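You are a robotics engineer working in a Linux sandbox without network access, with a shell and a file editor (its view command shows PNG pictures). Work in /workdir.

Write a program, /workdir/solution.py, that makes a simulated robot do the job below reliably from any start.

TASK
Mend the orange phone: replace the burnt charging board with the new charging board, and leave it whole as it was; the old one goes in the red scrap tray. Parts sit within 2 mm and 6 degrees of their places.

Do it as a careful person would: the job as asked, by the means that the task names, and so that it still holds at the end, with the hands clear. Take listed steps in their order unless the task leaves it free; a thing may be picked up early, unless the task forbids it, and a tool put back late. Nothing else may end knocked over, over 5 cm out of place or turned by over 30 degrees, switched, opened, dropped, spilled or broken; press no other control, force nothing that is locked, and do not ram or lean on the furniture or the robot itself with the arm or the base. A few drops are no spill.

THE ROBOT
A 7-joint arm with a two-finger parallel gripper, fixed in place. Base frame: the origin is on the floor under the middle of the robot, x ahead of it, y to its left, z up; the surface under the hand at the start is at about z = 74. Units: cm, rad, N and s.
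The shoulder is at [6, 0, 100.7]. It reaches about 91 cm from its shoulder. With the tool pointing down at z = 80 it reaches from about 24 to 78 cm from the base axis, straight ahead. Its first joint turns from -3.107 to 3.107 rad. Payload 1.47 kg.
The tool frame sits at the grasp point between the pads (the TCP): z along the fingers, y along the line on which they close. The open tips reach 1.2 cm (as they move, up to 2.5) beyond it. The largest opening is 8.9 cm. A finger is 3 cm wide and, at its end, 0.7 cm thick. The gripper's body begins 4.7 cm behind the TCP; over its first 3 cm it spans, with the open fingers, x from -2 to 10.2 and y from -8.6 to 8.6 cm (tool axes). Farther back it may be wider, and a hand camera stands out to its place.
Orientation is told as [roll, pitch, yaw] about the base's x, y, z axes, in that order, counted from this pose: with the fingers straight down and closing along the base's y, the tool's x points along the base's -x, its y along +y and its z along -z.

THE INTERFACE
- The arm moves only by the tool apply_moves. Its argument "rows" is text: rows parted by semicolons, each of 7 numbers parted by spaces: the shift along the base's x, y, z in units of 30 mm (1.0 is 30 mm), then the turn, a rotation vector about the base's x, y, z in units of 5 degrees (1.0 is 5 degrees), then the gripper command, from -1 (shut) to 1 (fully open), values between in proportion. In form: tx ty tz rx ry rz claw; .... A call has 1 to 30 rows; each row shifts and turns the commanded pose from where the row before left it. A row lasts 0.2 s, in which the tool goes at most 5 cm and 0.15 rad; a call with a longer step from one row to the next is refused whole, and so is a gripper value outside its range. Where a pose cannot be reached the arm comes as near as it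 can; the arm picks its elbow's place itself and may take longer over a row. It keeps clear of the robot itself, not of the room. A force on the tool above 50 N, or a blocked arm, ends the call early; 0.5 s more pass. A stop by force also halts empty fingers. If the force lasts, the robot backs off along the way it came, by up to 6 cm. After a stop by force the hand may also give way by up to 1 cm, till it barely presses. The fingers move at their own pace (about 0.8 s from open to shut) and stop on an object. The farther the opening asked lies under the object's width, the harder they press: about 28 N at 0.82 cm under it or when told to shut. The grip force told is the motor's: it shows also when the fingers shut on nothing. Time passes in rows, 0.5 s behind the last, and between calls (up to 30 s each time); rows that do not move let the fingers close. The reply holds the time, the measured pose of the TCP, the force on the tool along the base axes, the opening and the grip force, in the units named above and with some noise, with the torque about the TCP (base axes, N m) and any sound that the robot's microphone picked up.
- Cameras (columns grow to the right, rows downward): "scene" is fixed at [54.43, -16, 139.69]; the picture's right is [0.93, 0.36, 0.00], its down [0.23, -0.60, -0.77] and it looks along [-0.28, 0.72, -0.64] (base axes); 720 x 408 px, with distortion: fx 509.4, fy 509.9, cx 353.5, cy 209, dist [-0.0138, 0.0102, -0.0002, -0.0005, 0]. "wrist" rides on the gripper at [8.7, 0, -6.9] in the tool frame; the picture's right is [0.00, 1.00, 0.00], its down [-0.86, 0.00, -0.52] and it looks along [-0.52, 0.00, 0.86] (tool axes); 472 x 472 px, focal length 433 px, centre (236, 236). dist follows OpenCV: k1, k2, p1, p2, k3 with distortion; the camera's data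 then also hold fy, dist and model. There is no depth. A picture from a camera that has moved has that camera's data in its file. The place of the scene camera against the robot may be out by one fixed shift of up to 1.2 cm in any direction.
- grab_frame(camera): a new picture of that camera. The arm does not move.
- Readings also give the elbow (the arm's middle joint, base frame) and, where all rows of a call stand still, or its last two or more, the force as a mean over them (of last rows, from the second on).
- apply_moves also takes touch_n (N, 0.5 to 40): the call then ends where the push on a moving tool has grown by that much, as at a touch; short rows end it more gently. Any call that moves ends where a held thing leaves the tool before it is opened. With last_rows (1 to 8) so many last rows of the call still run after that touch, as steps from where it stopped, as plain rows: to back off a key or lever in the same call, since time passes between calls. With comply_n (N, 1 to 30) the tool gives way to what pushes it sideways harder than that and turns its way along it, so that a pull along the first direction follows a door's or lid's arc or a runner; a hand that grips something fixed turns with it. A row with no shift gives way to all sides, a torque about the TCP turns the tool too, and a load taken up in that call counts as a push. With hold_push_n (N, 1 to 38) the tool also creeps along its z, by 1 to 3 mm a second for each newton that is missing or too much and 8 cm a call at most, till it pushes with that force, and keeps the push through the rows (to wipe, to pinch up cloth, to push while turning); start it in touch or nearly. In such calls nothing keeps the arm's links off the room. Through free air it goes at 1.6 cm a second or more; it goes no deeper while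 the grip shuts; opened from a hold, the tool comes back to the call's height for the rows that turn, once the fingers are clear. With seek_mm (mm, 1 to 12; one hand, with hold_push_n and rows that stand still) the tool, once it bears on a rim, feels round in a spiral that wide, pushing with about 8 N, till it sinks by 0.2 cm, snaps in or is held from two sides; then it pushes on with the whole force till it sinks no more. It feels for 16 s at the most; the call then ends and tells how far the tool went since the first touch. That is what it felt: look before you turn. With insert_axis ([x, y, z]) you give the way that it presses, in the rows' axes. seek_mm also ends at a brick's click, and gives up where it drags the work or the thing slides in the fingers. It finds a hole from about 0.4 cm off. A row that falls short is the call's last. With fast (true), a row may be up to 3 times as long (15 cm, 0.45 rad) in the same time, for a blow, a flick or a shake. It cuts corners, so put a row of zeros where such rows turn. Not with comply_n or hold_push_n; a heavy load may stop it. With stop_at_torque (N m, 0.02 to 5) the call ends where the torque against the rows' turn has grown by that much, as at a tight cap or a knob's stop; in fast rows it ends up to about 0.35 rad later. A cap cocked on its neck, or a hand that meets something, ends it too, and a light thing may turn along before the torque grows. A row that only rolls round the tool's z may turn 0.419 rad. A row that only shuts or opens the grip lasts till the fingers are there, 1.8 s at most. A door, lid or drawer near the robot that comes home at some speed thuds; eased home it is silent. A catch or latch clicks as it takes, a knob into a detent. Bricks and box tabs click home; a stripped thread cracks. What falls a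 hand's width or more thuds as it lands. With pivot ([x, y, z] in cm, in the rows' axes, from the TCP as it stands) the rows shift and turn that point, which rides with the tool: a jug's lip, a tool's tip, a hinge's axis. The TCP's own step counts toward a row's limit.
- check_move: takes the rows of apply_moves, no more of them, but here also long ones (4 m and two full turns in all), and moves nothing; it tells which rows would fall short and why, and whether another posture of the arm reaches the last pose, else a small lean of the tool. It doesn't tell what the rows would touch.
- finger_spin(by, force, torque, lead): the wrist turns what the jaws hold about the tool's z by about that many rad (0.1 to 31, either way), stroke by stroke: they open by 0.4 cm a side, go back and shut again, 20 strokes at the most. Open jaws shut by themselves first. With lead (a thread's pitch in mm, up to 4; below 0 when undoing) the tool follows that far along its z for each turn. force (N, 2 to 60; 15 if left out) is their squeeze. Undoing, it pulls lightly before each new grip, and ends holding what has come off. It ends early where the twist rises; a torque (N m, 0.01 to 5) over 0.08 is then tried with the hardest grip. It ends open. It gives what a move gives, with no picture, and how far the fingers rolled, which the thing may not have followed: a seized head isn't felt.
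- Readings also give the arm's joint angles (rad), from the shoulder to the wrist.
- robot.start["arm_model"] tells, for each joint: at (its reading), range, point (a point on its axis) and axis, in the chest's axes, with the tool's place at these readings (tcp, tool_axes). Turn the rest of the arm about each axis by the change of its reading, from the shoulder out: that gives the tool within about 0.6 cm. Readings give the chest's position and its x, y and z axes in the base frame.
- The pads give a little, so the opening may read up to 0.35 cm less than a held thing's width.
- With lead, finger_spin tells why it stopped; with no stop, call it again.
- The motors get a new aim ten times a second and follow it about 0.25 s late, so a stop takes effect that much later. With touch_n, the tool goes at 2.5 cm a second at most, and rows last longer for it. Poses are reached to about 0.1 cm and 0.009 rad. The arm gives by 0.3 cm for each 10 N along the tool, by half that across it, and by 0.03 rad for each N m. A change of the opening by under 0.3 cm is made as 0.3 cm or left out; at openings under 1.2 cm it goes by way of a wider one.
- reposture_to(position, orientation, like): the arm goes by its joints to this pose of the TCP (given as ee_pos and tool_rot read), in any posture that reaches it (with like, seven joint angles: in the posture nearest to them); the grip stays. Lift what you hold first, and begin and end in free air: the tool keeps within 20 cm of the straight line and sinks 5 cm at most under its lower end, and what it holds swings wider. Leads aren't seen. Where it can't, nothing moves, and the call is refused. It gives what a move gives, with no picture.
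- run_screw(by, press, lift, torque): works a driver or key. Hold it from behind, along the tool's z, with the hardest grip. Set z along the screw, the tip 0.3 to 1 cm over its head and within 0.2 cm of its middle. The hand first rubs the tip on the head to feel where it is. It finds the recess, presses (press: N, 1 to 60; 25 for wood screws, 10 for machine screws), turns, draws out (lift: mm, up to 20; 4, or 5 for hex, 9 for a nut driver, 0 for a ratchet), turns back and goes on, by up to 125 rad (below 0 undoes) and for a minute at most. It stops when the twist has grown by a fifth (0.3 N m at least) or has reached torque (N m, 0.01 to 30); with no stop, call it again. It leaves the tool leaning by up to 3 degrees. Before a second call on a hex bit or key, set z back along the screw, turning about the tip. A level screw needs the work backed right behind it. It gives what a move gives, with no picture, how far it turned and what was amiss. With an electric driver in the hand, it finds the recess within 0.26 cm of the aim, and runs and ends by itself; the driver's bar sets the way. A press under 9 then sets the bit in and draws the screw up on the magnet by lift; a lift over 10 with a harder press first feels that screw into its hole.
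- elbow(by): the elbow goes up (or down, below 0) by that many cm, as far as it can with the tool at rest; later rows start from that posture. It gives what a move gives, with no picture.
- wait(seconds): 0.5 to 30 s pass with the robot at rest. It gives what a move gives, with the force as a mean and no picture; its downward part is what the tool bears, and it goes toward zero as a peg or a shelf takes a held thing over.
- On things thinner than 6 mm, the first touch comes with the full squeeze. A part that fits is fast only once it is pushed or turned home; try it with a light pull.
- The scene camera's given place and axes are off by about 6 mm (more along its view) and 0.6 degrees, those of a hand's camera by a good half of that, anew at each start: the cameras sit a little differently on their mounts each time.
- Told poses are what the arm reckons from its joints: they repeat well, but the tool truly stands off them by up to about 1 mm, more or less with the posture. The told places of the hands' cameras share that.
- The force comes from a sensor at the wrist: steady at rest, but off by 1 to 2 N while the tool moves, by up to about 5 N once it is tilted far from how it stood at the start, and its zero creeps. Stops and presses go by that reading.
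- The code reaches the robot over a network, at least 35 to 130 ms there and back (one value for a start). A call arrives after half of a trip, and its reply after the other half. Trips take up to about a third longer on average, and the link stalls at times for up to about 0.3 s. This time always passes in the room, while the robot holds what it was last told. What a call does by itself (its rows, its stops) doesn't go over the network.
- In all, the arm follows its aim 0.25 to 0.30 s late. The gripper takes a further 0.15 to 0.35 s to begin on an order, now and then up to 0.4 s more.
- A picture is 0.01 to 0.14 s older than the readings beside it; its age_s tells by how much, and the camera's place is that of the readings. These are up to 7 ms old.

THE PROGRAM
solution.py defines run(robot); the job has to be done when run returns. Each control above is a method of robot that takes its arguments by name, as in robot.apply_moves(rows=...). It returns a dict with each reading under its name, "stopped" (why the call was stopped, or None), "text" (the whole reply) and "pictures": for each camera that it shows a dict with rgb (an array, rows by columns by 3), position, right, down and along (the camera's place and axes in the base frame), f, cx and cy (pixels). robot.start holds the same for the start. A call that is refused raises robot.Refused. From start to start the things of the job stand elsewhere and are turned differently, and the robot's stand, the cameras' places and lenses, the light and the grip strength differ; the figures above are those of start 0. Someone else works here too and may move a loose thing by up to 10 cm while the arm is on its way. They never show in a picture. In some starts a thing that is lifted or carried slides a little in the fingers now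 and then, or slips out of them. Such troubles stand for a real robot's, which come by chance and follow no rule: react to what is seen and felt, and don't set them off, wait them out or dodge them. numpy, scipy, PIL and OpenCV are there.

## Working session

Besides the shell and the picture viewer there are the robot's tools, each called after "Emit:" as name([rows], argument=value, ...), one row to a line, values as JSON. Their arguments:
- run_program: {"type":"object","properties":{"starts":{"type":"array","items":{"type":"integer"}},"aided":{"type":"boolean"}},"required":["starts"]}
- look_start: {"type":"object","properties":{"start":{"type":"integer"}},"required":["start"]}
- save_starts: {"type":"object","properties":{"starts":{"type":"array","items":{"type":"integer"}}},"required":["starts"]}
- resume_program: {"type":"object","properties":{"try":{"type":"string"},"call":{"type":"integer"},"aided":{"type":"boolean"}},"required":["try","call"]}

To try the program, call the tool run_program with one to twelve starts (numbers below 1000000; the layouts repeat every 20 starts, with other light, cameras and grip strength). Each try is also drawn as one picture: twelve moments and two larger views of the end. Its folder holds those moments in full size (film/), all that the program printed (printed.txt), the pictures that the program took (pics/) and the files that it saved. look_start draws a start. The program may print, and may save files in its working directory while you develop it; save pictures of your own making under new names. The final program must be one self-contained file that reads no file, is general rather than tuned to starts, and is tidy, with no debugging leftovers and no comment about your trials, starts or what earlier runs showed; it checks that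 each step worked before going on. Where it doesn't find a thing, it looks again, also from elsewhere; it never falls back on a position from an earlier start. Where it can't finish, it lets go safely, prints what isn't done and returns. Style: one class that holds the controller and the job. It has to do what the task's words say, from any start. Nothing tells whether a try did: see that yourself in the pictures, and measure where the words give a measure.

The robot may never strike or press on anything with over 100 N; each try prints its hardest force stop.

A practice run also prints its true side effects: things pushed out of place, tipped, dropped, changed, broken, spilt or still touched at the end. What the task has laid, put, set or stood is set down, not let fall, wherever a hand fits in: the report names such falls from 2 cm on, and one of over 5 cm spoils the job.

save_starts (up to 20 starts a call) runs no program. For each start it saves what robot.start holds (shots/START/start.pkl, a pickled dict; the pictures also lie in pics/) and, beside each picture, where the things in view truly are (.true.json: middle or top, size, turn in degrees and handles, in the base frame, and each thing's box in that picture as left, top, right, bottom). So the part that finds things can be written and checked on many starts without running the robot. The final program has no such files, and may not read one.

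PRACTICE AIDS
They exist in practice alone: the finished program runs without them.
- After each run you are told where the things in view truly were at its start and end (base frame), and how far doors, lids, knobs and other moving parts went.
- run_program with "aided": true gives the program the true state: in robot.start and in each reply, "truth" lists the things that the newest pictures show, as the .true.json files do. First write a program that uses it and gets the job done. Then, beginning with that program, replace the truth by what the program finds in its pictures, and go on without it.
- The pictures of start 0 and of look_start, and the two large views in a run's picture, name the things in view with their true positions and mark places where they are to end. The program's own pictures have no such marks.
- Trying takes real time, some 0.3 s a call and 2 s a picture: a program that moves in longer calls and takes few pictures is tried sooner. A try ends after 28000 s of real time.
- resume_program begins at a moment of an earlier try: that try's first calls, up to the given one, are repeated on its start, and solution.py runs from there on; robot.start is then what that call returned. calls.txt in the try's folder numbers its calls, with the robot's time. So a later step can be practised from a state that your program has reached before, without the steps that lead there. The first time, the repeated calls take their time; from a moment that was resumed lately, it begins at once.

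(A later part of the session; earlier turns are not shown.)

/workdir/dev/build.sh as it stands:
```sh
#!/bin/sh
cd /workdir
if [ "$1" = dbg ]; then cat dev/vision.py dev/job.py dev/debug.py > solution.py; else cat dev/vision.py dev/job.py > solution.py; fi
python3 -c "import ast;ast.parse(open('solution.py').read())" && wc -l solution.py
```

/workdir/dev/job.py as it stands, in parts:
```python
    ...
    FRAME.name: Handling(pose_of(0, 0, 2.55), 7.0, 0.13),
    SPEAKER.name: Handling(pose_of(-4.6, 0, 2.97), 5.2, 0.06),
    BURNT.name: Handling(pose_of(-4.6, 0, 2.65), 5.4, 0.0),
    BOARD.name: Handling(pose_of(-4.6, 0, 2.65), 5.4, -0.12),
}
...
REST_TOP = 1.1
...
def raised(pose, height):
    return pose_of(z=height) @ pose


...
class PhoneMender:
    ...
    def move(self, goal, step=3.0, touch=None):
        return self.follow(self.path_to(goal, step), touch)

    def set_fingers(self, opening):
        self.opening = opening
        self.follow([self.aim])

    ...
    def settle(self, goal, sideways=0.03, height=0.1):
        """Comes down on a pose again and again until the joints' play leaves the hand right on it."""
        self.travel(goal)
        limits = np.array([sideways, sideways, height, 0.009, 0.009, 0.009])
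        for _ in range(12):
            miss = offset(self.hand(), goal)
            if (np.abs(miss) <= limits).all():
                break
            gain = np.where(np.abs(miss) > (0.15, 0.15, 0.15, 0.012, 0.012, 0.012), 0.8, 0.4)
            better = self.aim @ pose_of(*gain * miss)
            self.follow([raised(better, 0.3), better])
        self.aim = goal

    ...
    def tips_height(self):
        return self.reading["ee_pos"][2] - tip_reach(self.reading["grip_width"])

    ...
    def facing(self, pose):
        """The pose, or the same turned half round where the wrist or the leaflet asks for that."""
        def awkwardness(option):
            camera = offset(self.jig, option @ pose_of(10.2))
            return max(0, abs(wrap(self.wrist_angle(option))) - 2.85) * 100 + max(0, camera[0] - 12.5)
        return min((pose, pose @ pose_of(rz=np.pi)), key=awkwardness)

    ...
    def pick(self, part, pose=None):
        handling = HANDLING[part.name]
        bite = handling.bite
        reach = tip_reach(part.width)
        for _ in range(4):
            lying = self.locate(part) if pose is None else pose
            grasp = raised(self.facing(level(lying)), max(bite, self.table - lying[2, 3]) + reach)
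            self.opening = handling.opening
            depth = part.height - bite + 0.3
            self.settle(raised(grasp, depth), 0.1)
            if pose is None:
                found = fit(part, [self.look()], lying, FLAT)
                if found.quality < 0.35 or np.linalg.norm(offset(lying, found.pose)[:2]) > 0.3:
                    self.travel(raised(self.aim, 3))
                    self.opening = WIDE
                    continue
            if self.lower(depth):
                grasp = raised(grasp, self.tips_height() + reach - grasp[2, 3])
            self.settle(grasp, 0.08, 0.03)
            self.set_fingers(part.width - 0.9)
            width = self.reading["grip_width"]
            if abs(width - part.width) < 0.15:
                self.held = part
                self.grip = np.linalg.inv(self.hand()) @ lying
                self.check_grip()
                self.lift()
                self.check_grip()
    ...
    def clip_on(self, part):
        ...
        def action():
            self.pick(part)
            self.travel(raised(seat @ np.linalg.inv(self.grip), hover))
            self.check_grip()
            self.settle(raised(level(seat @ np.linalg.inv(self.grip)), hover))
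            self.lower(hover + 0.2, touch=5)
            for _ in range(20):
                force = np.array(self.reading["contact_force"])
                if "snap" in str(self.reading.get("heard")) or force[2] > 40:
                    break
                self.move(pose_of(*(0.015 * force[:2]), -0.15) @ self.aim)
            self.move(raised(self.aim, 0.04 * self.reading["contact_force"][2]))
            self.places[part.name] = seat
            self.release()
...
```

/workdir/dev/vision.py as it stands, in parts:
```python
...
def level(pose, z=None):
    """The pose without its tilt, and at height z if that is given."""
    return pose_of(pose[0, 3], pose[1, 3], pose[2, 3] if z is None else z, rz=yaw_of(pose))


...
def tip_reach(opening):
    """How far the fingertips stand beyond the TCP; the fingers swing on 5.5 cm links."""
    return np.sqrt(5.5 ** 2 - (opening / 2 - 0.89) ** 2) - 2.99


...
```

Emit:
run_program(starts=[7,0,1], aided=true)

```text
start 7: the program ran to its end; ended at 271 s after 213 calls; force stops 0; side effects: none; picture: runs/015_start7/film.png
truly, at the start (base frame, cm): new charging board middle [43.4, 1.2, 75.3], turned 39.0 degrees; inner frame middle [47.0, 14.0, 77.0], turned -90.0 degrees; orange back cover middle [47.0, 14.0, 77.1], turned -90.0 degrees; mend scrap top [51.5, 41.0, 74.4], turned -87.0 degrees; ribbed parts rest middle [47.2, -3.5, 74.5], turned -51.0 degrees; phone leaflet middle [70.5, 11.9, 87.3], turned -94.0 degrees; red scrap tray middle [51.5, 41.0, 75.2], turned -87.0 degrees
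truly, at the end (base frame, cm): inner frame middle [47.0, 14.0, 77.0], turned -90.0 degrees; orange back cover middle [47.0, 14.0, 77.1], turned -90.0 degrees; burnt charging board middle [51.5, 41.0, 74.6], turned 93.0 degrees; mend scrap top [51.5, 41.0, 74.4], turned -87.0 degrees; ribbed parts rest middle [47.2, -3.5, 74.5], turned -51.0 degrees; phone leaflet middle [70.5, 11.9, 87.3], turned -94.0 degrees; red scrap tray middle [51.5, 41.0, 75.2], turned -87.0 degrees
.86] yaw 0.2 tilt 0.0 q 0.98 shown 1.00 
   fit measure<locate<pick<clip_on back cover: [45.87 25.02 73.98] yaw 0.1 tilt 0.0 q 1.00 shown 1.00 
188 PIC pick<clip_on
   fit pick<clip_on back cover: [45.90 25.01 73.95] yaw -0.0 tilt 0.0 q 0.99 shown 1.00 
189 t248 lower<pick<clip_on [45.85, 25.03, 76.28] tip 74.57 F [-0.1, -0.6, 0.3] w 7.48 ff 0.0 q7 0.7  
192 t251 set_fingers<pick<clip_on [45.94, 25.0, 76.27] tip 74.16 F [-0.2, -0.2, 0.3] w 5.91 ff 24.9 q7 0.7  
193 PIC check_grip<pick<clip_on
   fit check_grip<pick<clip_on back cover: [45.91 25.00 73.97] yaw -0.1 tilt 0.0 q 0.88 shown 0.62 
194 t255 lift<pick<clip_on [45.91, 25.01, 80.46] tip 78.35 F [-0.2, -0.3, -0.2] w 5.91 ff 24.4 q7 0.6  
195 PIC check_grip<pick<clip_on
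        TRUE orange back cover [45.9, 25.0, 78.7] -90.0 0 [78.2, 79.3]
   fit check_grip<pick<clip_on back cover: [45.86 25.01 78.15] yaw -0.0 tilt 0.1 q 0.77 shown 0.62 
199 PIC check_grip<clip_on
        TRUE orange back cover [47.0, 14.0, 78.5] -90.0 0 [78.0, 79.0]
   fit check_grip<clip_on back cover: [46.99 13.97 77.93] yaw 0.0 tilt 0.2 q 0.90 shown 0.63 
201 t260 lower<clip_on [47.02, 14.02, 79.57] tip 77.46 F [-0.1, -0.2, -0.4] w 5.91 ff 24.4 q7 0.4  
202 t262 lower<clip_on [47.07, 13.98, 78.94] tip 76.83 F [-0.2, 0.1, 0.0] w 5.91 ff 24.3 q7 0.4  TOUCH
203 t263 clip_on [47.08, 13.98, 78.94] tip 76.83 F [-0.7, -0.5, 2.4] w 5.91 ff 23.8 q7 0.4  
204 t264 clip_on [47.09, 13.98, 78.93] tip 76.82 F [-3.0, -1.1, 7.3] w 5.91 ff 24.5 q7 0.4  
205 t265 clip_on [47.09, 13.97, 78.93] tip 76.82 F [-2.7, 0.0, 8.5] w 5.91 ff 24.3 q7 0.4  
206 t266 clip_on [47.09, 13.97, 78.92] tip 76.81 F [-3.3, -1.0, 12.6] w 5.91 ff 24.7 q7 0.4  
207 t266 clip_on [47.09, 13.98, 78.91] tip 76.80 F [-4.4, -1.5, 14.5] w 5.91 ff 24.0 q7 0.4  
208 t267 clip_on [47.04, 13.97, 78.8] tip 76.69 F [-3.7, -2.2, 15.8] w 5.91 ff 24.6 q7 0.4 snap 
209 t268 clip_on [47.03, 13.97, 78.81] tip 76.70 F [2.1, 1.4, 2.3] w 5.91 ff 24.4 q7 0.4  
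210 t269 set_fingers<release<clip_on [46.83, 13.91, 78.64] tip 76.93 F [-0.2, 0.0, -0.1] w 7.48 ff 0.0 q7 0.4  
211 t270 release<clip_on [46.8, 13.93, 80.59] tip 78.88 F [0.0, -0.3, 0.1] w 7.48 ff 0.1 q7 0.4  
213 PIC measure<locate<clip_on
        TRUE orange back cover [47.0, 14.0, 77.1] -90.0 0 [76.6, 77.6]
   fit measure<locate<clip_on back cover: [46.98 13.94 76.42] yaw 0.1 tilt 0.0 q 0.98 shown 1.00 
   fit measure<locate<clip_on back cover: [47.01 13.94 76.53] yaw 0.1 tilt 0.0 q 0.92 shown 1.00 
END table 73.99222701834657 calls 213

start 0: the program ran to its end; ended at 218 s after 162 calls; force stops 0; side effects: none; picture: runs/015_start0/film.png
truly, at the start (base frame, cm): new charging board middle [54.0, 29.5, 75.3], turned 39.0 degrees; inner frame middle [41.0, 39.6, 77.0], turned -45.0 degrees; orange back cover middle [41.0, 39.6, 77.1], turned -45.0 degrees; mend scrap top [25.1, 61.9, 74.4], turned -42.0 degrees; phone leaflet middle [54.8, 56.6, 87.3], turned -48.0 degrees; red scrap tray middle [25.1, 61.9, 75.2], turned -42.0 degrees; ribbed parts rest middle [57.8, 24.8, 74.5], turned -51.0 degrees
truly, at the end (base frame, cm): new charging board middle [54.0, 29.5, 75.3], turned 39.0 degrees; loudspeaker middle [33.1, 31.3, 74.5], turned -47.0 degrees; orange back cover middle [32.7, 46.6, 74.5], turned -45.0 degrees; burnt charging board middle [33.2, 31.3, 74.2], turned -47.0 degrees; ribbed parts rest middle [57.8, 24.8, 74.5], turned -51.0 degrees; red scrap tray middle [25.1, 61.9, 75.2], turned -42.0 degrees; phone leaflet middle [54.8, 56.6, 87.3], turned -48.0 degrees
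scrap burnt charging board: [33.12 31.15 74.02] yaw -132.6 tilt 0.0 q 0.32 shown 1.00 
136 PIC measure<locate<pick<scrap
138 PIC measure<locate<pick<scrap
   fit measure<locate<pick<scrap burnt charging board: [33.24 31.24 74.27] yaw -135.7 tilt 10.8 q 0.36 shown 1.00 
140 PIC sightings<locate<pick<scrap
   best burnt charging board: [33.33 31.27 74.09] yaw 43.2 tilt 0.0 q 0.56 shown 1.00
142 PIC measure<locate<pick<scrap
   fit measure<locate<pick<scrap burnt charging board: [33.12 31.08 73.61] yaw 42.7 tilt 0.0 q 0.47 shown 1.00 
144 PIC measure<locate<pick<scrap
146 PIC measure<locate<pick<scrap
   fit measure<locate<pick<scrap burnt charging board: [33.14 31.20 74.11] yaw 43.1 tilt 14.7 q 0.34 shown 1.00 
148 PIC sightings<locate<pick<scrap
   best burnt charging board: [33.24 31.35 74.08] yaw 42.6 tilt 0.0 q 0.58 shown 1.00
150 PIC measure<locate<pick<scrap
   fit measure<locate<pick<scrap burnt charging board: [33.14 31.10 73.63] yaw 42.6 tilt 0.0 q 0.45 shown 1.00 
152 PIC measure<locate<pick<scrap
154 PIC measure<locate<pick<scrap
   fit measure<locate<pick<scrap burnt charging board: [33.15 31.21 74.10] yaw 44.8 tilt 13.8 q 0.33 shown 1.00 
156 PIC sightings<locate<pick<scrap
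   best burnt charging board: [33.31 31.20 74.24] yaw -136.8 tilt 0.0 q 0.64 shown 1.00
158 PIC measure<locate<pick<scrap
   fit measure<locate<pick<scrap burnt charging board: [33.89 31.49 75.28] yaw -136.7 tilt 0.0 q 0.51 shown 1.00 
   fit measure<locate<pick<scrap burnt charging board: [33.80 31.44 75.12] yaw -136.2 tilt 0.0 q 0.37 shown 1.00 
160 PIC measure<locate<pick<scrap
162 PIC measure<locate<pick<scrap
   fit measure<locate<pick<scrap burnt charging board: [33.68 31.29 74.88] yaw -132.4 tilt 13.5 q 0.29 shown 1.00 
Traceback (most recent call last):
  File "solution.py", line 779, in run
    try: r.job.mend()
         ~~~~~~~~~~^^
  File "solution.py", line 719, in mend
    self.scrap()
    ~~~~~~~~~~^^
  File "solution.py", line 674, in scrap
    self.persist(BURNT, action)
    ~~~~~~~~~~~~^^^^^^^^^^^^^^^
  File "solution.py", line 652, in persist
    return action()
  File "solution.py", line 669, in action
    self.pick(BURNT)
    ~~~~~~~~~^^^^^^^
  File "solution.py", line 597, in pick
    lying = self.locate(part) if pose is None else pose
            ~~~~~~~~~~~^^^^^^
  File "solution.py", line 556, in locate
    raise Trouble(f"the {item.name} can't be found")
<run_path>.Trouble: the burnt charging board can't be found
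END table 74.01924498803344 calls 162

start 1: the program ran to its end; ended at 221 s after 154 calls; force stops 0; side effects: none; picture: runs/015_start1/film.png
truly, at the start (base frame, cm): new charging board middle [44.1, -5.6, 75.3], turned 19.0 degrees; orange back cover middle [47.0, 4.0, 77.1], turned -90.0 degrees; mend scrap top [51.5, 31.0, 74.4], turned -87.0 degrees; ribbed parts rest middle [46.1, -11.3, 74.5], turned -71.0 degrees; phone leaflet middle [70.7, 2.0, 87.3], turned -93.0 degrees
truly, at the end (base frame, cm): new charging board middle [44.1, -5.6, 75.3], turned 19.0 degrees; loudspeaker middle [35.8, 4.0, 74.5], turned -91.0 degrees; white battery middle [39.8, 23.3, 74.6], turned -90.0 degrees; inner frame middle [40.6, 23.3, 74.5], turned -90.0 degrees; orange back cover middle [46.0, 15.0, 74.5], turned -90.0 degrees; burnt charging board middle [35.9, 4.0, 74.2], turned -90.0 degrees; mend scrap top [51.5, 31.0, 74.4], turned -87.0 degrees; ribbed parts rest middle [46.1, -11.3, 74.5], turned -71.0 degrees; phone leaflet middle [70.7, 2.0, 87.3], turned -93.0 degrees; red scrap tray middle [51.5, 31.0, 75.2], turned -87.0 degrees
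e<pick<scrap burnt charging board: [36.42 3.66 75.32] yaw 179.4 tilt 0.0 q 0.52 shown 1.00 
126 PIC measure<locate<pick<scrap
128 PIC measure<locate<pick<scrap
   fit measure<locate<pick<scrap burnt charging board: [35.76 3.58 74.24] yaw 179.7 tilt 15.8 q 0.46 shown 1.00 
130 PIC sightings<locate<pick<scrap
   best burnt charging board: [35.72 3.92 73.83] yaw 179.1 tilt 0.0 q 0.58 shown 1.00
132 PIC measure<locate<pick<scrap
   fit measure<locate<pick<scrap burnt charging board: [35.48 3.93 73.44] yaw 179.4 tilt 0.0 q 0.48 shown 1.00 
134 PIC measure<locate<pick<scrap
136 PIC measure<locate<pick<scrap
   fit measure<locate<pick<scrap burnt charging board: [35.72 4.02 74.09] yaw 179.1 tilt 9.2 q 0.44 shown 1.00 
138 PIC sightings<locate<pick<scrap
   best burnt charging board: [35.79 3.97 73.93] yaw 179.4 tilt 0.0 q 0.61 shown 1.00
140 PIC measure<locate<pick<scrap
   fit measure<locate<pick<scrap burnt charging board: [35.46 3.93 73.46] yaw 179.5 tilt 0.0 q 0.47 shown 1.00 
142 PIC measure<locate<pick<scrap
144 PIC measure<locate<pick<scrap
   fit measure<locate<pick<scrap burnt charging board: [35.71 4.01 74.07] yaw 178.9 tilt 9.6 q 0.39 shown 1.00 
146 PIC sightings<locate<pick<scrap
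   best burnt charging board: [35.79 4.04 73.96] yaw -0.6 tilt 0.0 q 0.51 shown 1.00
148 PIC measure<locate<pick<scrap
   fit measure<locate<pick<scrap burnt charging board: [35.49 3.93 73.44] yaw -0.4 tilt 0.0 q 0.38 shown 1.00 
150 PIC measure<locate<pick<scrap
152 PIC measure<locate<pick<scrap
   fit measure<locate<pick<scrap burnt charging board: [35.74 4.03 74.14] yaw -0.8 tilt 11.3 q 0.44 shown 1.00 
154 PIC sightings<locate<pick<scrap
   best burnt charging board: [38.65 20.99 74.33] yaw 90.3 tilt 0.0 q 0.36 shown 1.00
Traceback (most recent call last):
  File "solution.py", line 779, in run
    try: r.job.mend()
         ~~~~~~~~~~^^
  File "solution.py", line 719, in mend
    self.scrap()
    ~~~~~~~~~~^^
  File "solution.py", line 674, in scrap
    self.persist(BURNT, action)
    ~~~~~~~~~~~~^^^^^^^^^^^^^^^
  File "solution.py", line 652, in persist
    return action()
  File "solution.py", line 669, in action
    self.pick(BURNT)
    ~~~~~~~~~^^^^^^^
  File "solution.py", line 597, in pick
    lying = self.locate(part) if pose is None else pose
            ~~~~~~~~~~~^^^^^^
  File "solution.py", line 556, in locate
    raise Trouble(f"the {item.name} can't be found")
<run_path>.Trouble: the burnt charging board can't be found
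END table 73.97452393989266 calls 154
```

```bash
cd /workdir && for r in 015_start7 015_start0 015_start1 014_start7; do echo == $r; grep -n "pick<take_out\|TRUE burnt\|TRUE loud\|lower<survey" runs/$r/printed.txt | grep -v "cover\|frame" | awk -F: 'NR==1 || NR>14' | head -16 | cut -c1-170; done
```

```text
== 015_start7
12:14 t24 lower<survey [46.6, 14.09, 80.07] tip 77.63 F [0.3, 0.3, 0.9] w 3.48 ff 0.0 q7 0.3  
46:49 t68 lift<pick<take_out [46.99, 13.94, 80.38] tip 78.21 F [-0.2, 0.1, -0.8] w 5.59 ff 24.2 q7 0.3 pop 
47:50 PIC check_grip<pick<take_out
56:        TRUE loudspeaker [42.4, 14.0, 77.2] -90.0 0 [77.0, 77.3]
59:        TRUE burnt charging board [42.4, 14.0, 76.8] -90.0 0 [76.6, 77.0]
60:60 PIC measure<locate<pick<take_out
61:   fit measure<locate<pick<take_out loudspeaker: [42.40 13.92 76.99] yaw 0.3 tilt 0.0 q 0.89 shown 1.00 
62:   fit measure<locate<pick<take_out loudspeaker: [42.38 13.92 76.96] yaw 0.4 tilt 0.0 q 0.90 shown 1.00 
63:62 PIC pick<take_out
64:   fit pick<take_out loudspeaker: [42.41 13.94 76.96] yaw 0.1 tilt 0.0 q 0.93 shown 1.00 
65:63 t86 lower<pick<take_out [42.35, 13.98, 79.39] tip 77.15 F [-0.3, 0.2, 0.2] w 5.21 ff 0.0 q7 0.3  
66:64 t87 set_fingers<pick<take_out [42.35, 13.97, 79.39] tip 77.02 F [-0.2, 0.4, 0.1] w 4.21 ff 22.5 q7 0.3  
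67:65 PIC check_grip<pick<take_out
68:   fit check_grip<pick<take_out loudspeaker: [42.38 13.94 76.96] yaw 0.3 tilt 0.0 q 0.89 shown 0.84 
69:66 t89 lift<pick<take_out [42.34, 13.96, 80.47] tip 78.10 F [-0.2, 0.1, 0.0] w 4.21 ff 22.4 q7 0.4  
70:67 PIC check_grip<pick<take_out
== 015_start0
12:14 t22 lower<survey [40.85, 39.31, 80.09] tip 77.65 F [0.0, 0.0, 0.5] w 3.52 ff 0.0 q7 0.1  TOUCH
46:49 PIC check_grip<pick<take_out
55:        TRUE loudspeaker [37.8, 36.4, 77.2] -45.0 0 [77.0, 77.3]
58:        TRUE burnt charging board [37.8, 36.4, 76.8] -45.0 0 [76.6, 77.0]
59:59 PIC measure<locate<pick<take_out
60:   fit measure<locate<pick<take_out loudspeaker: [37.77 36.30 77.02] yaw 44.4 tilt 0.0 q 0.80 shown 1.00 
61:   fit measure<locate<pick<take_out loudspeaker: [37.76 36.29 76.99] yaw 44.4 tilt 0.0 q 0.78 shown 1.00 
62:61 PIC pick<take_out
63:   fit pick<take_out loudspeaker: [37.74 36.33 76.99] yaw 44.4 tilt 0.0 q 0.93 shown 1.00 
64:62 t82 lower<pick<take_out [37.71, 36.31, 79.49] tip 77.25 F [0.0, 0.0, 0.0] w 5.2 ff 0.1 q7 0.1  
65:64 t84 set_fingers<pick<take_out [37.75, 36.33, 79.4] tip 77.03 F [0.3, -0.2, 0.0] w 4.21 ff 22.8 q7 0.1  
66:65 PIC check_grip<pick<take_out
67:        TRUE loudspeaker [37.8, 36.3, 77.2] -45.0 0 [77.0, 77.3]
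68:        TRUE burnt charging board [37.8, 36.3, 76.8] -45.0 0 [76.6, 77.0]
69:   fit check_grip<pick<take_out loudspeaker: [37.76 36.36 76.99] yaw 44.3 tilt 0.0 q 0.95 shown 0.84 
70:66 t86 lift<pick<take_out [37.73, 36.35, 80.59] tip 78.22 F [0.1, -0.1, 0.0] w 4.21 ff 22.7 q7 0.1  
== 015_start1
12:13 t23 lower<survey [46.65, 3.72, 80.04] tip 77.59 F [-1.1, 0.3, 1.9] w 3.46 ff 0.1 q7 0.1  
46:47 t68 lift<pick<take_out [46.88, 3.95, 80.38] tip 78.21 F [-0.3, 0.1, -0.7] w 5.6 ff 24.4 q7 0.1 pop 
47:48 PIC check_grip<pick<take_out
56:        TRUE loudspeaker [42.4, 4.0, 77.2] -90.0 0 [77.0, 77.3]
59:        TRUE burnt charging board [42.4, 4.0, 76.8] -90.0 0 [76.6, 77.0]
60:58 PIC measure<locate<pick<take_out
61:   fit measure<locate<pick<take_out loudspeaker: [42.30 3.96 76.98] yaw -0.1 tilt 0.0 q 0.62 shown 1.00 
62:   fit measure<locate<pick<take_out loudspeaker: [42.27 3.96 76.95] yaw -0.2 tilt 0.0 q 0.66 shown 1.00 
63:60 PIC pick<take_out
64:   fit pick<take_out loudspeaker: [42.29 3.97 76.95] yaw -0.7 tilt 0.0 q 0.93 shown 1.00 
65:61 t87 lower<pick<take_out [42.22, 3.94, 79.34] tip 77.10 F [-0.2, 0.1, 0.0] w 5.21 ff 0.1 q7 0.1  
66:65 t92 set_fingers<pick<take_out [42.25, 3.98, 79.4] tip 77.02 F [-0.2, 1.3, 0.4] w 4.2 ff 22.9 q7 0.1  
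67:66 PIC check_grip<pick<take_out
68:        TRUE loudspeaker [42.4, 3.9, 77.2] -90.0 0 [77.0, 77.3]
69:        TRUE burnt charging board [42.4, 3.9, 76.8] -90.0 0 [76.6, 77.0]
70:   fit check_grip<pick<take_out loudspeaker: [42.31 3.95 76.94] yaw -0.2 tilt 0.0 q 0.81 shown 0.84 
== 014_start7
12:14 t24 lower<survey [46.6, 14.07, 80.07] tip 77.62 F [-0.7, -0.2, 1.6] w 3.43 ff 0.1 q7 0.3  
46:46 t64 lift<pick<take_out [46.84, 13.88, 80.36] tip 78.20 F [0.2, 0.2, -0.4] w 5.64 ff 24.0 q7 0.3 pop 
47:47 PIC check_grip<pick<take_out
56:        TRUE loudspeaker [42.4, 14.0, 77.2] -90.0 0 [77.0, 77.3]
59:        TRUE burnt charging board [42.4, 14.0, 76.8] -90.0 0 [76.6, 77.0]
60:57 PIC locate<pick<take_out
61:   fit locate<pick<take_out loudspeaker: [42.37 13.94 77.00] yaw 0.2 tilt 0.0 q 0.89 shown 1.00 
62:   fit locate<pick<take_out loudspeaker: [42.35 13.94 76.97] yaw 0.2 tilt 0.0 q 0.89 shown 1.00 
63:59 PIC pick<take_out
64:   fit pick<take_out loudspeaker: [42.33 13.96 76.97] yaw 0.5 tilt 0.0 q 0.86 shown 1.00 
65:60 t82 lower<pick<take_out [42.24, 13.87, 79.44] tip 77.20 F [-0.1, 0.4, -0.1] w 5.21 ff 0.1 q7 0.3  
66:62 t84 set_fingers<pick<take_out [42.28, 13.95, 79.41] tip 77.04 F [0.0, 0.0, 0.1] w 4.21 ff 22.2 q7 0.3  
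67:63 PIC check_grip<pick<take_out
68:   fit check_grip<pick<take_out loudspeaker: [42.35 13.93 76.97] yaw 0.2 tilt 0.0 q 0.89 shown 0.84 
69:64 t86 lift<pick<take_out [42.32, 13.91, 80.5] tip 78.13 F [0.1, -0.3, 0.3] w 4.21 ff 22.7 q7 0.4  
70:65 PIC check_grip<pick<take_out
```

```bash
cd /workdir && cat > dev/e12.py <<'E'


def run(robot):
    j = PhoneMender(robot); j.opening = 5.2
    j.aim = level(j.aim)
    seat = level(j.aim, 0)
    def trial(tips, two=False, ask=3.3):
        g = raised(seat, tips + tip_reach(4.2))
        if two:
            j.settle(raised(g, 0.2), 0.04, 0.04); j.set_fingers(4.45)
        j.settle(g, 0.04, 0.02)
        a = j.reading['ee_pos']
        j.set_fingers(ask)
        r = j.reading
        j.move(raised(j.aim, 1.1), step=0.3)
        T = {t['name']: t['centre'] for t in robot.grab_frame(camera='wrist')['truth'] if 'centre' in t}
        print(tips, two, ask, a, '->', r['ee_pos'], 'tip %.2f' % (r['ee_pos'][2] - tip_reach(r['grip_width'])), r['grip_width'], r['contact_force'], T['loudspeaker'], T.get('burnt charging board'))
        j.move(raised(j.aim, -1.1), step=0.1, touch=2); j.set_fingers(5.2); j.move(raised(j.aim, 0.8))
    for a in [(77.03,), (77.07,), (77.03, True), (76.95,), (77.10,), (77.03,), (77.07,), (76.97, True), (76.90,), (77.13,), (77.0,), (77.05,), (77.10,)]:
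        trial(*a)
E
cat dev/vision.py dev/job.py dev/e12.py > solution.py
```

```text
(no output)
```

Emit:
resume_program(try="runs/015_start0", call=63, aided=true)

```text
start 0: the program ran to its end; ended at 221 s after 119 calls; force stops 0; side effects: none; picture: runs/016_start0/film.png
truly, at the start (base frame, cm): new charging board middle [54.0, 29.5, 75.3], turned 39.0 degrees; inner frame middle [41.0, 39.6, 77.0], turned -45.0 degrees; orange back cover middle [41.0, 39.6, 77.1], turned -45.0 degrees; mend scrap top [25.1, 61.9, 74.4], turned -42.0 degrees; phone leaflet middle [54.8, 56.6, 87.3], turned -48.0 degrees; red scrap tray middle [25.1, 61.9, 75.2], turned -42.0 degrees; ribbed parts rest middle [57.8, 24.8, 74.5], turned -51.0 degrees
truly, at the end (base frame, cm): new charging board middle [54.0, 29.5, 75.3], turned 39.0 degrees; loudspeaker middle [37.7, 36.4, 77.2], turned -45.0 degrees; white battery middle [22.3, 47.9, 74.6], turned -45.0 degrees; inner frame middle [22.9, 48.4, 74.5], turned -45.0 degrees; orange back cover middle [32.7, 46.6, 74.5], turned -45.0 degrees; burnt charging board middle [37.8, 36.3, 76.8], turned -44.0 degrees; ribbed parts rest middle [57.8, 24.8, 74.5], turned -51.0 degrees; phone leaflet middle [54.8, 56.6, 87.3], turned -48.0 degrees
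77.03 False 3.3 [37.72, 36.32, 79.39] -> [37.72, 36.32, 79.4] tip 77.03 4.21 [0.2, -0.2, 0.2] [37.7, 36.3, 78.3] [37.7, 36.3, 78.0]
77.07 False 3.3 [37.75, 36.34, 79.44] -> [37.75, 36.35, 79.44] tip 77.07 4.21 [0.1, 0.1, 0.3] [37.8, 36.3, 78.3] [37.8, 36.3, 78.0]
77.03 True 3.3 [37.77, 36.32, 79.42] -> [37.73, 36.31, 79.42] tip 77.05 4.21 [0.2, 0.0, 0.1] [37.8, 36.3, 78.3] [37.8, 36.3, 76.8]
76.95 False 3.3 [37.73, 36.29, 79.31] -> [37.74, 36.31, 79.42] tip 77.05 4.21 [0.2, 0.3, 2.3] [37.7, 36.4, 78.2] [37.8, 36.3, 76.8]
77.1 False 3.3 [37.71, 36.32, 79.47] -> [37.71, 36.32, 79.49] tip 77.12 4.21 [0.5, -0.1, 0.4] [37.8, 36.4, 78.3] [37.8, 36.3, 76.8]
77.03 False 3.3 [37.73, 36.33, 79.42] -> [37.71, 36.33, 79.41] tip 77.04 4.21 [0.3, 0.1, 0.1] [37.8, 36.4, 78.3] [37.8, 36.3, 76.8]
77.07 False 3.3 [37.74, 36.32, 79.45] -> [37.73, 36.31, 79.46] tip 77.09 4.21 [0.2, 0.0, 0.1] [37.8, 36.4, 78.3] [37.8, 36.3, 76.8]
76.97 True 3.3 [37.73, 36.34, 79.36] -> [37.72, 36.36, 79.41] tip 77.04 4.21 [0.4, 0.3, 1.1] [37.7, 36.3, 78.3] [37.8, 36.3, 76.8]
76.9 False 3.3 [37.74, 36.3, 79.27] -> [37.74, 36.36, 79.41] tip 77.04 4.21 [0.2, 0.0, 2.7] [37.7, 36.3, 78.2] [37.8, 36.3, 76.8]
77.13 False 3.3 [37.74, 36.31, 79.49] -> [37.74, 36.32, 79.51] tip 77.14 4.21 [0.5, -0.1, 0.0] [37.7, 36.3, 78.2] [37.8, 36.3, 77.9]
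77.0 False 3.3 [37.73, 36.38, 79.39] -> [37.73, 36.38, 79.42] tip 77.05 4.21 [2.3, 1.5, -0.2] [37.7, 36.3, 78.3] [37.7, 36.4, 76.8]
77.05 False 3.3 [37.72, 36.32, 79.41] -> [37.78, 36.34, 79.43] tip 77.06 4.21 [0.2, -0.7, 0.0] [37.8, 36.3, 78.3] [37.8, 36.4, 76.8]
77.1 False 3.3 [37.71, 36.33, 79.46] -> [37.7, 36.33, 79.45] tip 77.08 4.21 [0.0, -0.3, 0.0] [37.7, 36.3, 78.3] [37.8, 36.3, 76.8]
```

```bash
cd /workdir && python3 - <<'E'
s=open('dev/e12.py').read()
s=s[:s.index("    for a in [")]+'''    for k in range(12):
        trial(76.92); trial(77.07)
'''
open('dev/e12.py','w').write(s)
E
cat dev/vision.py dev/job.py dev/e12.py > solution.py
```

```text
(no output)
```

Emit:
resume_program(try="runs/015_start1", call=64, aided=true)

```text
start 1: the program ran to its end; ended at 393 s after 243 calls; force stops 1, the hardest at 76 N; side effects: none; picture: runs/017_start1/film.png
truly, at the start (base frame, cm): new charging board middle [44.1, -5.6, 75.3], turned 19.0 degrees; orange back cover middle [47.0, 4.0, 77.1], turned -90.0 degrees; mend scrap top [51.5, 31.0, 74.4], turned -87.0 degrees; ribbed parts rest middle [46.1, -11.3, 74.5], turned -71.0 degrees; phone leaflet middle [70.7, 2.0, 87.3], turned -93.0 degrees
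truly, at the end (base frame, cm): new charging board middle [44.1, -5.6, 75.3], turned 19.0 degrees; loudspeaker middle [42.4, 4.0, 77.2], turned -90.0 degrees; white battery middle [39.8, 23.3, 74.6], turned -90.0 degrees; inner frame middle [40.6, 23.3, 74.5], turned -90.0 degrees; orange back cover middle [46.0, 15.0, 74.5], turned -90.0 degrees; burnt charging board middle [42.4, 4.0, 76.8], turned -90.0 degrees; mend scrap top [51.5, 31.0, 74.4], turned -87.0 degrees; ribbed parts rest middle [46.1, -11.3, 74.5], turned -71.0 degrees; phone leaflet middle [70.7, 2.0, 87.3], turned -93.0 degrees; red scrap tray middle [51.5, 31.0, 75.2], turned -87.0 degrees
35] tip 76.97 4.2 [0.1, 2.1, 1.7] [42.4, 3.9, 78.3] [42.4, 4.0, 76.8]
77.07 False 3.3 [42.27, 3.95, 79.43] -> [42.4, 3.96, 79.73] tip 77.27 3.29 [-0.7, -0.4, 5.6] [42.4, 4.0, 77.2] [42.4, 4.0, 76.8]
76.92 False 3.3 [42.27, 3.94, 79.31] -> [42.27, 3.99, 79.33] tip 76.95 4.2 [-0.3, 1.7, 0.3] [42.4, 3.9, 78.3] [42.4, 4.0, 76.8]
77.07 False 3.3 [42.28, 3.97, 79.44] -> [42.42, 3.99, 79.76] tip 77.30 3.29 [-0.6, 0.2, 0.1] [42.4, 4.0, 77.2] [42.4, 4.0, 76.8]
76.92 False 3.3 [42.25, 3.95, 79.3] -> [42.27, 3.99, 79.35] tip 76.97 4.2 [0.1, 1.4, 1.2] [42.4, 4.0, 78.2] [42.4, 3.9, 76.8]
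77.07 False 3.3 [42.24, 3.95, 79.43] -> [42.23, 3.96, 79.45] tip 77.07 4.2 [-0.3, 0.3, -0.3] [42.4, 3.9, 78.3] [42.4, 3.9, 77.9]
76.92 False 3.3 [42.24, 3.96, 79.31] -> [42.26, 3.99, 79.35] tip 76.97 4.2 [-0.1, 1.3, 1.0] [42.4, 3.9, 78.2] [42.4, 3.9, 76.8]
77.07 False 3.3 [42.26, 3.92, 79.43] -> [42.25, 3.98, 79.38] tip 77.00 4.2 [-0.4, 2.5, -0.3] [42.4, 3.9, 78.3] [42.4, 3.9, 76.8]
76.92 False 3.3 [42.28, 3.96, 79.31] -> [42.2, 3.97, 79.34] tip 76.96 4.2 [-0.3, 0.4, 0.3] [42.5, 3.9, 78.3] [42.4, 4.0, 76.8]
77.07 False 3.3 [42.23, 3.96, 79.44] -> [42.23, 3.99, 79.45] tip 77.07 4.2 [-0.4, 1.5, 0.2] [42.4, 3.9, 78.3] [42.4, 3.9, 76.8]
76.92 False 3.3 [42.21, 3.93, 79.31] -> [42.25, 3.94, 79.33] tip 76.95 4.2 [-0.2, 2.4, 0.7] [42.4, 3.9, 78.2] [42.4, 4.0, 76.8]
77.07 False 3.3 [42.21, 3.96, 79.44] -> [42.37, 3.98, 79.76] tip 77.30 3.25 [-0.4, 0.1, 0.0] [42.4, 4.0, 77.2] [42.4, 4.0, 76.8]
76.92 False 3.3 [42.24, 3.92, 79.29] -> [42.28, 3.98, 79.33] tip 76.95 4.2 [0.3, 2.7, 1.2] [42.4, 4.0, 78.2] [42.4, 4.0, 76.8]
77.07 False 3.3 [42.28, 3.97, 79.44] -> [42.38, 3.93, 79.78] tip 77.30 2.87 [-1.0, 0.1, 2.3] [42.4, 3.9, 77.2] [42.4, 3.9, 76.8]
76.92 False 3.3 [42.23, 3.98, 79.3] -> [42.25, 3.99, 79.34] tip 76.96 4.2 [0.0, 1.2, 0.5] [42.4, 3.9, 78.2] [42.4, 4.0, 76.8]
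77.07 False 3.3 [42.25, 3.96, 79.44] -> [42.39, 3.82, 79.75] tip 77.29 3.29 [-0.9, 0.5, 1.5] [42.4, 4.0, 77.2] [42.4, 4.0, 76.8]
76.92 False 3.3 [42.23, 3.94, 79.3] -> [42.26, 3.97, 79.33] tip 76.95 4.2 [0.3, 1.7, 0.8] [42.4, 3.9, 78.3] [42.4, 4.0, 76.8]
77.07 False 3.3 [42.31, 3.9, 79.43] -> [42.28, 3.98, 79.44] tip 77.06 4.2 [-0.6, 0.8, 0.1] [42.4, 3.9, 78.3] [42.4, 3.9, 77.9]
76.92 False 3.3 [42.23, 3.93, 79.3] -> [42.3, 4.01, 79.34] tip 76.96 4.2 [-0.3, 0.1, -0.1] [42.4, 3.9, 78.3] [42.4, 3.9, 76.8]
77.07 False 3.3 [42.23, 3.98, 79.43] -> [42.31, 4.11, 79.71] tip 77.25 3.33 [-2.1, 2.5, 5.3] [42.4, 3.9, 77.2] [42.4, 3.9, 76.8]
```

```bash
cd /workdir && sort -s -k1,1 runs/017_start1/printed.txt
```

```text
76.92 False 3.3 [42.25, 3.95, 79.3] -> [42.26, 3.98, 79.33] tip 76.95 4.2 [0.3, 1.7, 0.7] [42.4, 4.0, 78.2] [42.4, 4.0, 76.8]
76.92 False 3.3 [42.26, 3.93, 79.29] -> [42.28, 3.96, 79.33] tip 76.95 4.2 [-0.3, 2.7, 1.0] [42.4, 3.9, 78.2] [42.4, 4.0, 76.8]
76.92 False 3.3 [42.21, 3.92, 79.3] -> [42.22, 3.97, 79.35] tip 76.97 4.2 [0.1, 2.1, 1.7] [42.4, 3.9, 78.3] [42.4, 4.0, 76.8]
76.92 False 3.3 [42.27, 3.94, 79.31] -> [42.27, 3.99, 79.33] tip 76.95 4.2 [-0.3, 1.7, 0.3] [42.4, 3.9, 78.3] [42.4, 4.0, 76.8]
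76.92 False 3.3 [42.25, 3.95, 79.3] -> [42.27, 3.99, 79.35] tip 76.97 4.2 [0.1, 1.4, 1.2] [42.4, 4.0, 78.2] [42.4, 3.9, 76.8]
76.92 False 3.3 [42.24, 3.96, 79.31] -> [42.26, 3.99, 79.35] tip 76.97 4.2 [-0.1, 1.3, 1.0] [42.4, 3.9, 78.2] [42.4, 3.9, 76.8]
76.92 False 3.3 [42.28, 3.96, 79.31] -> [42.2, 3.97, 79.34] tip 76.96 4.2 [-0.3, 0.4, 0.3] [42.5, 3.9, 78.3] [42.4, 4.0, 76.8]
76.92 False 3.3 [42.21, 3.93, 79.31] -> [42.25, 3.94, 79.33] tip 76.95 4.2 [-0.2, 2.4, 0.7] [42.4, 3.9, 78.2] [42.4, 4.0, 76.8]
76.92 False 3.3 [42.24, 3.92, 79.29] -> [42.28, 3.98, 79.33] tip 76.95 4.2 [0.3, 2.7, 1.2] [42.4, 4.0, 78.2] [42.4, 4.0, 76.8]
76.92 False 3.3 [42.23, 3.98, 79.3] -> [42.25, 3.99, 79.34] tip 76.96 4.2 [0.0, 1.2, 0.5] [42.4, 3.9, 78.2] [42.4, 4.0, 76.8]
76.92 False 3.3 [42.23, 3.94, 79.3] -> [42.26, 3.97, 79.33] tip 76.95 4.2 [0.3, 1.7, 0.8] [42.4, 3.9, 78.3] [42.4, 4.0, 76.8]
76.92 False 3.3 [42.23, 3.93, 79.3] -> [42.3, 4.01, 79.34] tip 76.96 4.2 [-0.3, 0.1, -0.1] [42.4, 3.9, 78.3] [42.4, 3.9, 76.8]
77.07 False 3.3 [42.25, 3.98, 79.43] -> [42.25, 3.99, 79.46] tip 77.08 4.2 [-0.4, 0.1, 0.3] [42.4, 3.9, 78.3] [42.4, 4.0, 76.8]
77.07 False 3.3 [42.2, 3.95, 79.44] -> [42.36, 3.99, 79.75] tip 77.29 3.29 [-0.4, -0.4, 4.7] [42.4, 3.9, 77.2] [42.4, 3.9, 76.8]
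77.07 False 3.3 [42.27, 3.95, 79.43] -> [42.4, 3.96, 79.73] tip 77.27 3.29 [-0.7, -0.4, 5.6] [42.4, 4.0, 77.2] [42.4, 4.0, 76.8]
77.07 False 3.3 [42.28, 3.97, 79.44] -> [42.42, 3.99, 79.76] tip 77.30 3.29 [-0.6, 0.2, 0.1] [42.4, 4.0, 77.2] [42.4, 4.0, 76.8]
77.07 False 3.3 [42.24, 3.95, 79.43] -> [42.23, 3.96, 79.45] tip 77.07 4.2 [-0.3, 0.3, -0.3] [42.4, 3.9, 78.3] [42.4, 3.9, 77.9]
77.07 False 3.3 [42.26, 3.92, 79.43] -> [42.25, 3.98, 79.38] tip 77.00 4.2 [-0.4, 2.5, -0.3] [42.4, 3.9, 78.3] [42.4, 3.9, 76.8]
77.07 False 3.3 [42.23, 3.96, 79.44] -> [42.23, 3.99, 79.45] tip 77.07 4.2 [-0.4, 1.5, 0.2] [42.4, 3.9, 78.3] [42.4, 3.9, 76.8]
77.07 False 3.3 [42.21, 3.96, 79.44] -> [42.37, 3.98, 79.76] tip 77.30 3.25 [-0.4, 0.1, 0.0] [42.4, 4.0, 77.2] [42.4, 4.0, 76.8]
77.07 False 3.3 [42.28, 3.97, 79.44] -> [42.38, 3.93, 79.78] tip 77.30 2.87 [-1.0, 0.1, 2.3] [42.4, 3.9, 77.2] [42.4, 3.9, 76.8]
77.07 False 3.3 [42.25, 3.96, 79.44] -> [42.39, 3.82, 79.75] tip 77.29 3.29 [-0.9, 0.5, 1.5] [42.4, 4.0, 77.2] [42.4, 4.0, 76.8]
77.07 False 3.3 [42.31, 3.9, 79.43] -> [42.28, 3.98, 79.44] tip 77.06 4.2 [-0.6, 0.8, 0.1] [42.4, 3.9, 78.3] [42.4, 3.9, 77.9]
77.07 False 3.3 [42.23, 3.98, 79.43] -> [42.31, 4.11, 79.71] tip 77.25 3.33 [-2.1, 2.5, 5.3] [42.4, 3.9, 77.2] [42.4, 3.9, 76.8]
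```

```bash
cd /workdir && python3 - <<'E'
s=open('dev/job.py').read()
s=s.replace("5.2, 0.06)","5.2, -0.08)").replace("5.4, 0.0)","5.4, -0.06)").replace("5.4, -0.12)","5.4, -0.06)")
s=s.replace('''            grasp = raised(self.facing(level(lying)), max(bite, self.table - lying[2, 3]) + reach)
''','''            on_ribs = part.height < 0.6 and abs(lying[2, 3] - self.table - REST_TOP) < 0.1
            grasp = raised(self.facing(level(lying)), bite - 0.12 * on_ribs + reach)
''')
s=s.replace("grasp = raised(grasp, self.tips_height() + reach - grasp[2, 3])","grasp = raised(grasp, self.tips_height() - 0.06 + reach - grasp[2, 3])")
s=s.replace("self.settle(grasp, 0.08, 0.03)","self.settle(grasp, 0.08, 0.05)")
s=s.replace("            if (np.abs(miss) <= limits).all():","            if (np.abs(miss) <= limits).all() or self.reading[\"contact_force\"][2] > 2:")
s=s.replace('''            for _ in range(20):
                force''','''            resting = self.aim
            for _ in range(20):
                force''')
s=s.replace("0.015 * force[:2]","0.04 * force[:2]")
s=s.replace('''self.move(raised(self.aim, 0.04 * self.reading["contact_force"][2]))''','''self.move(raised(resting, -0.1))''')
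open('dev/job.py','w').write(s)
E
dev/build.sh dbg
```

```text
783 solution.py
```

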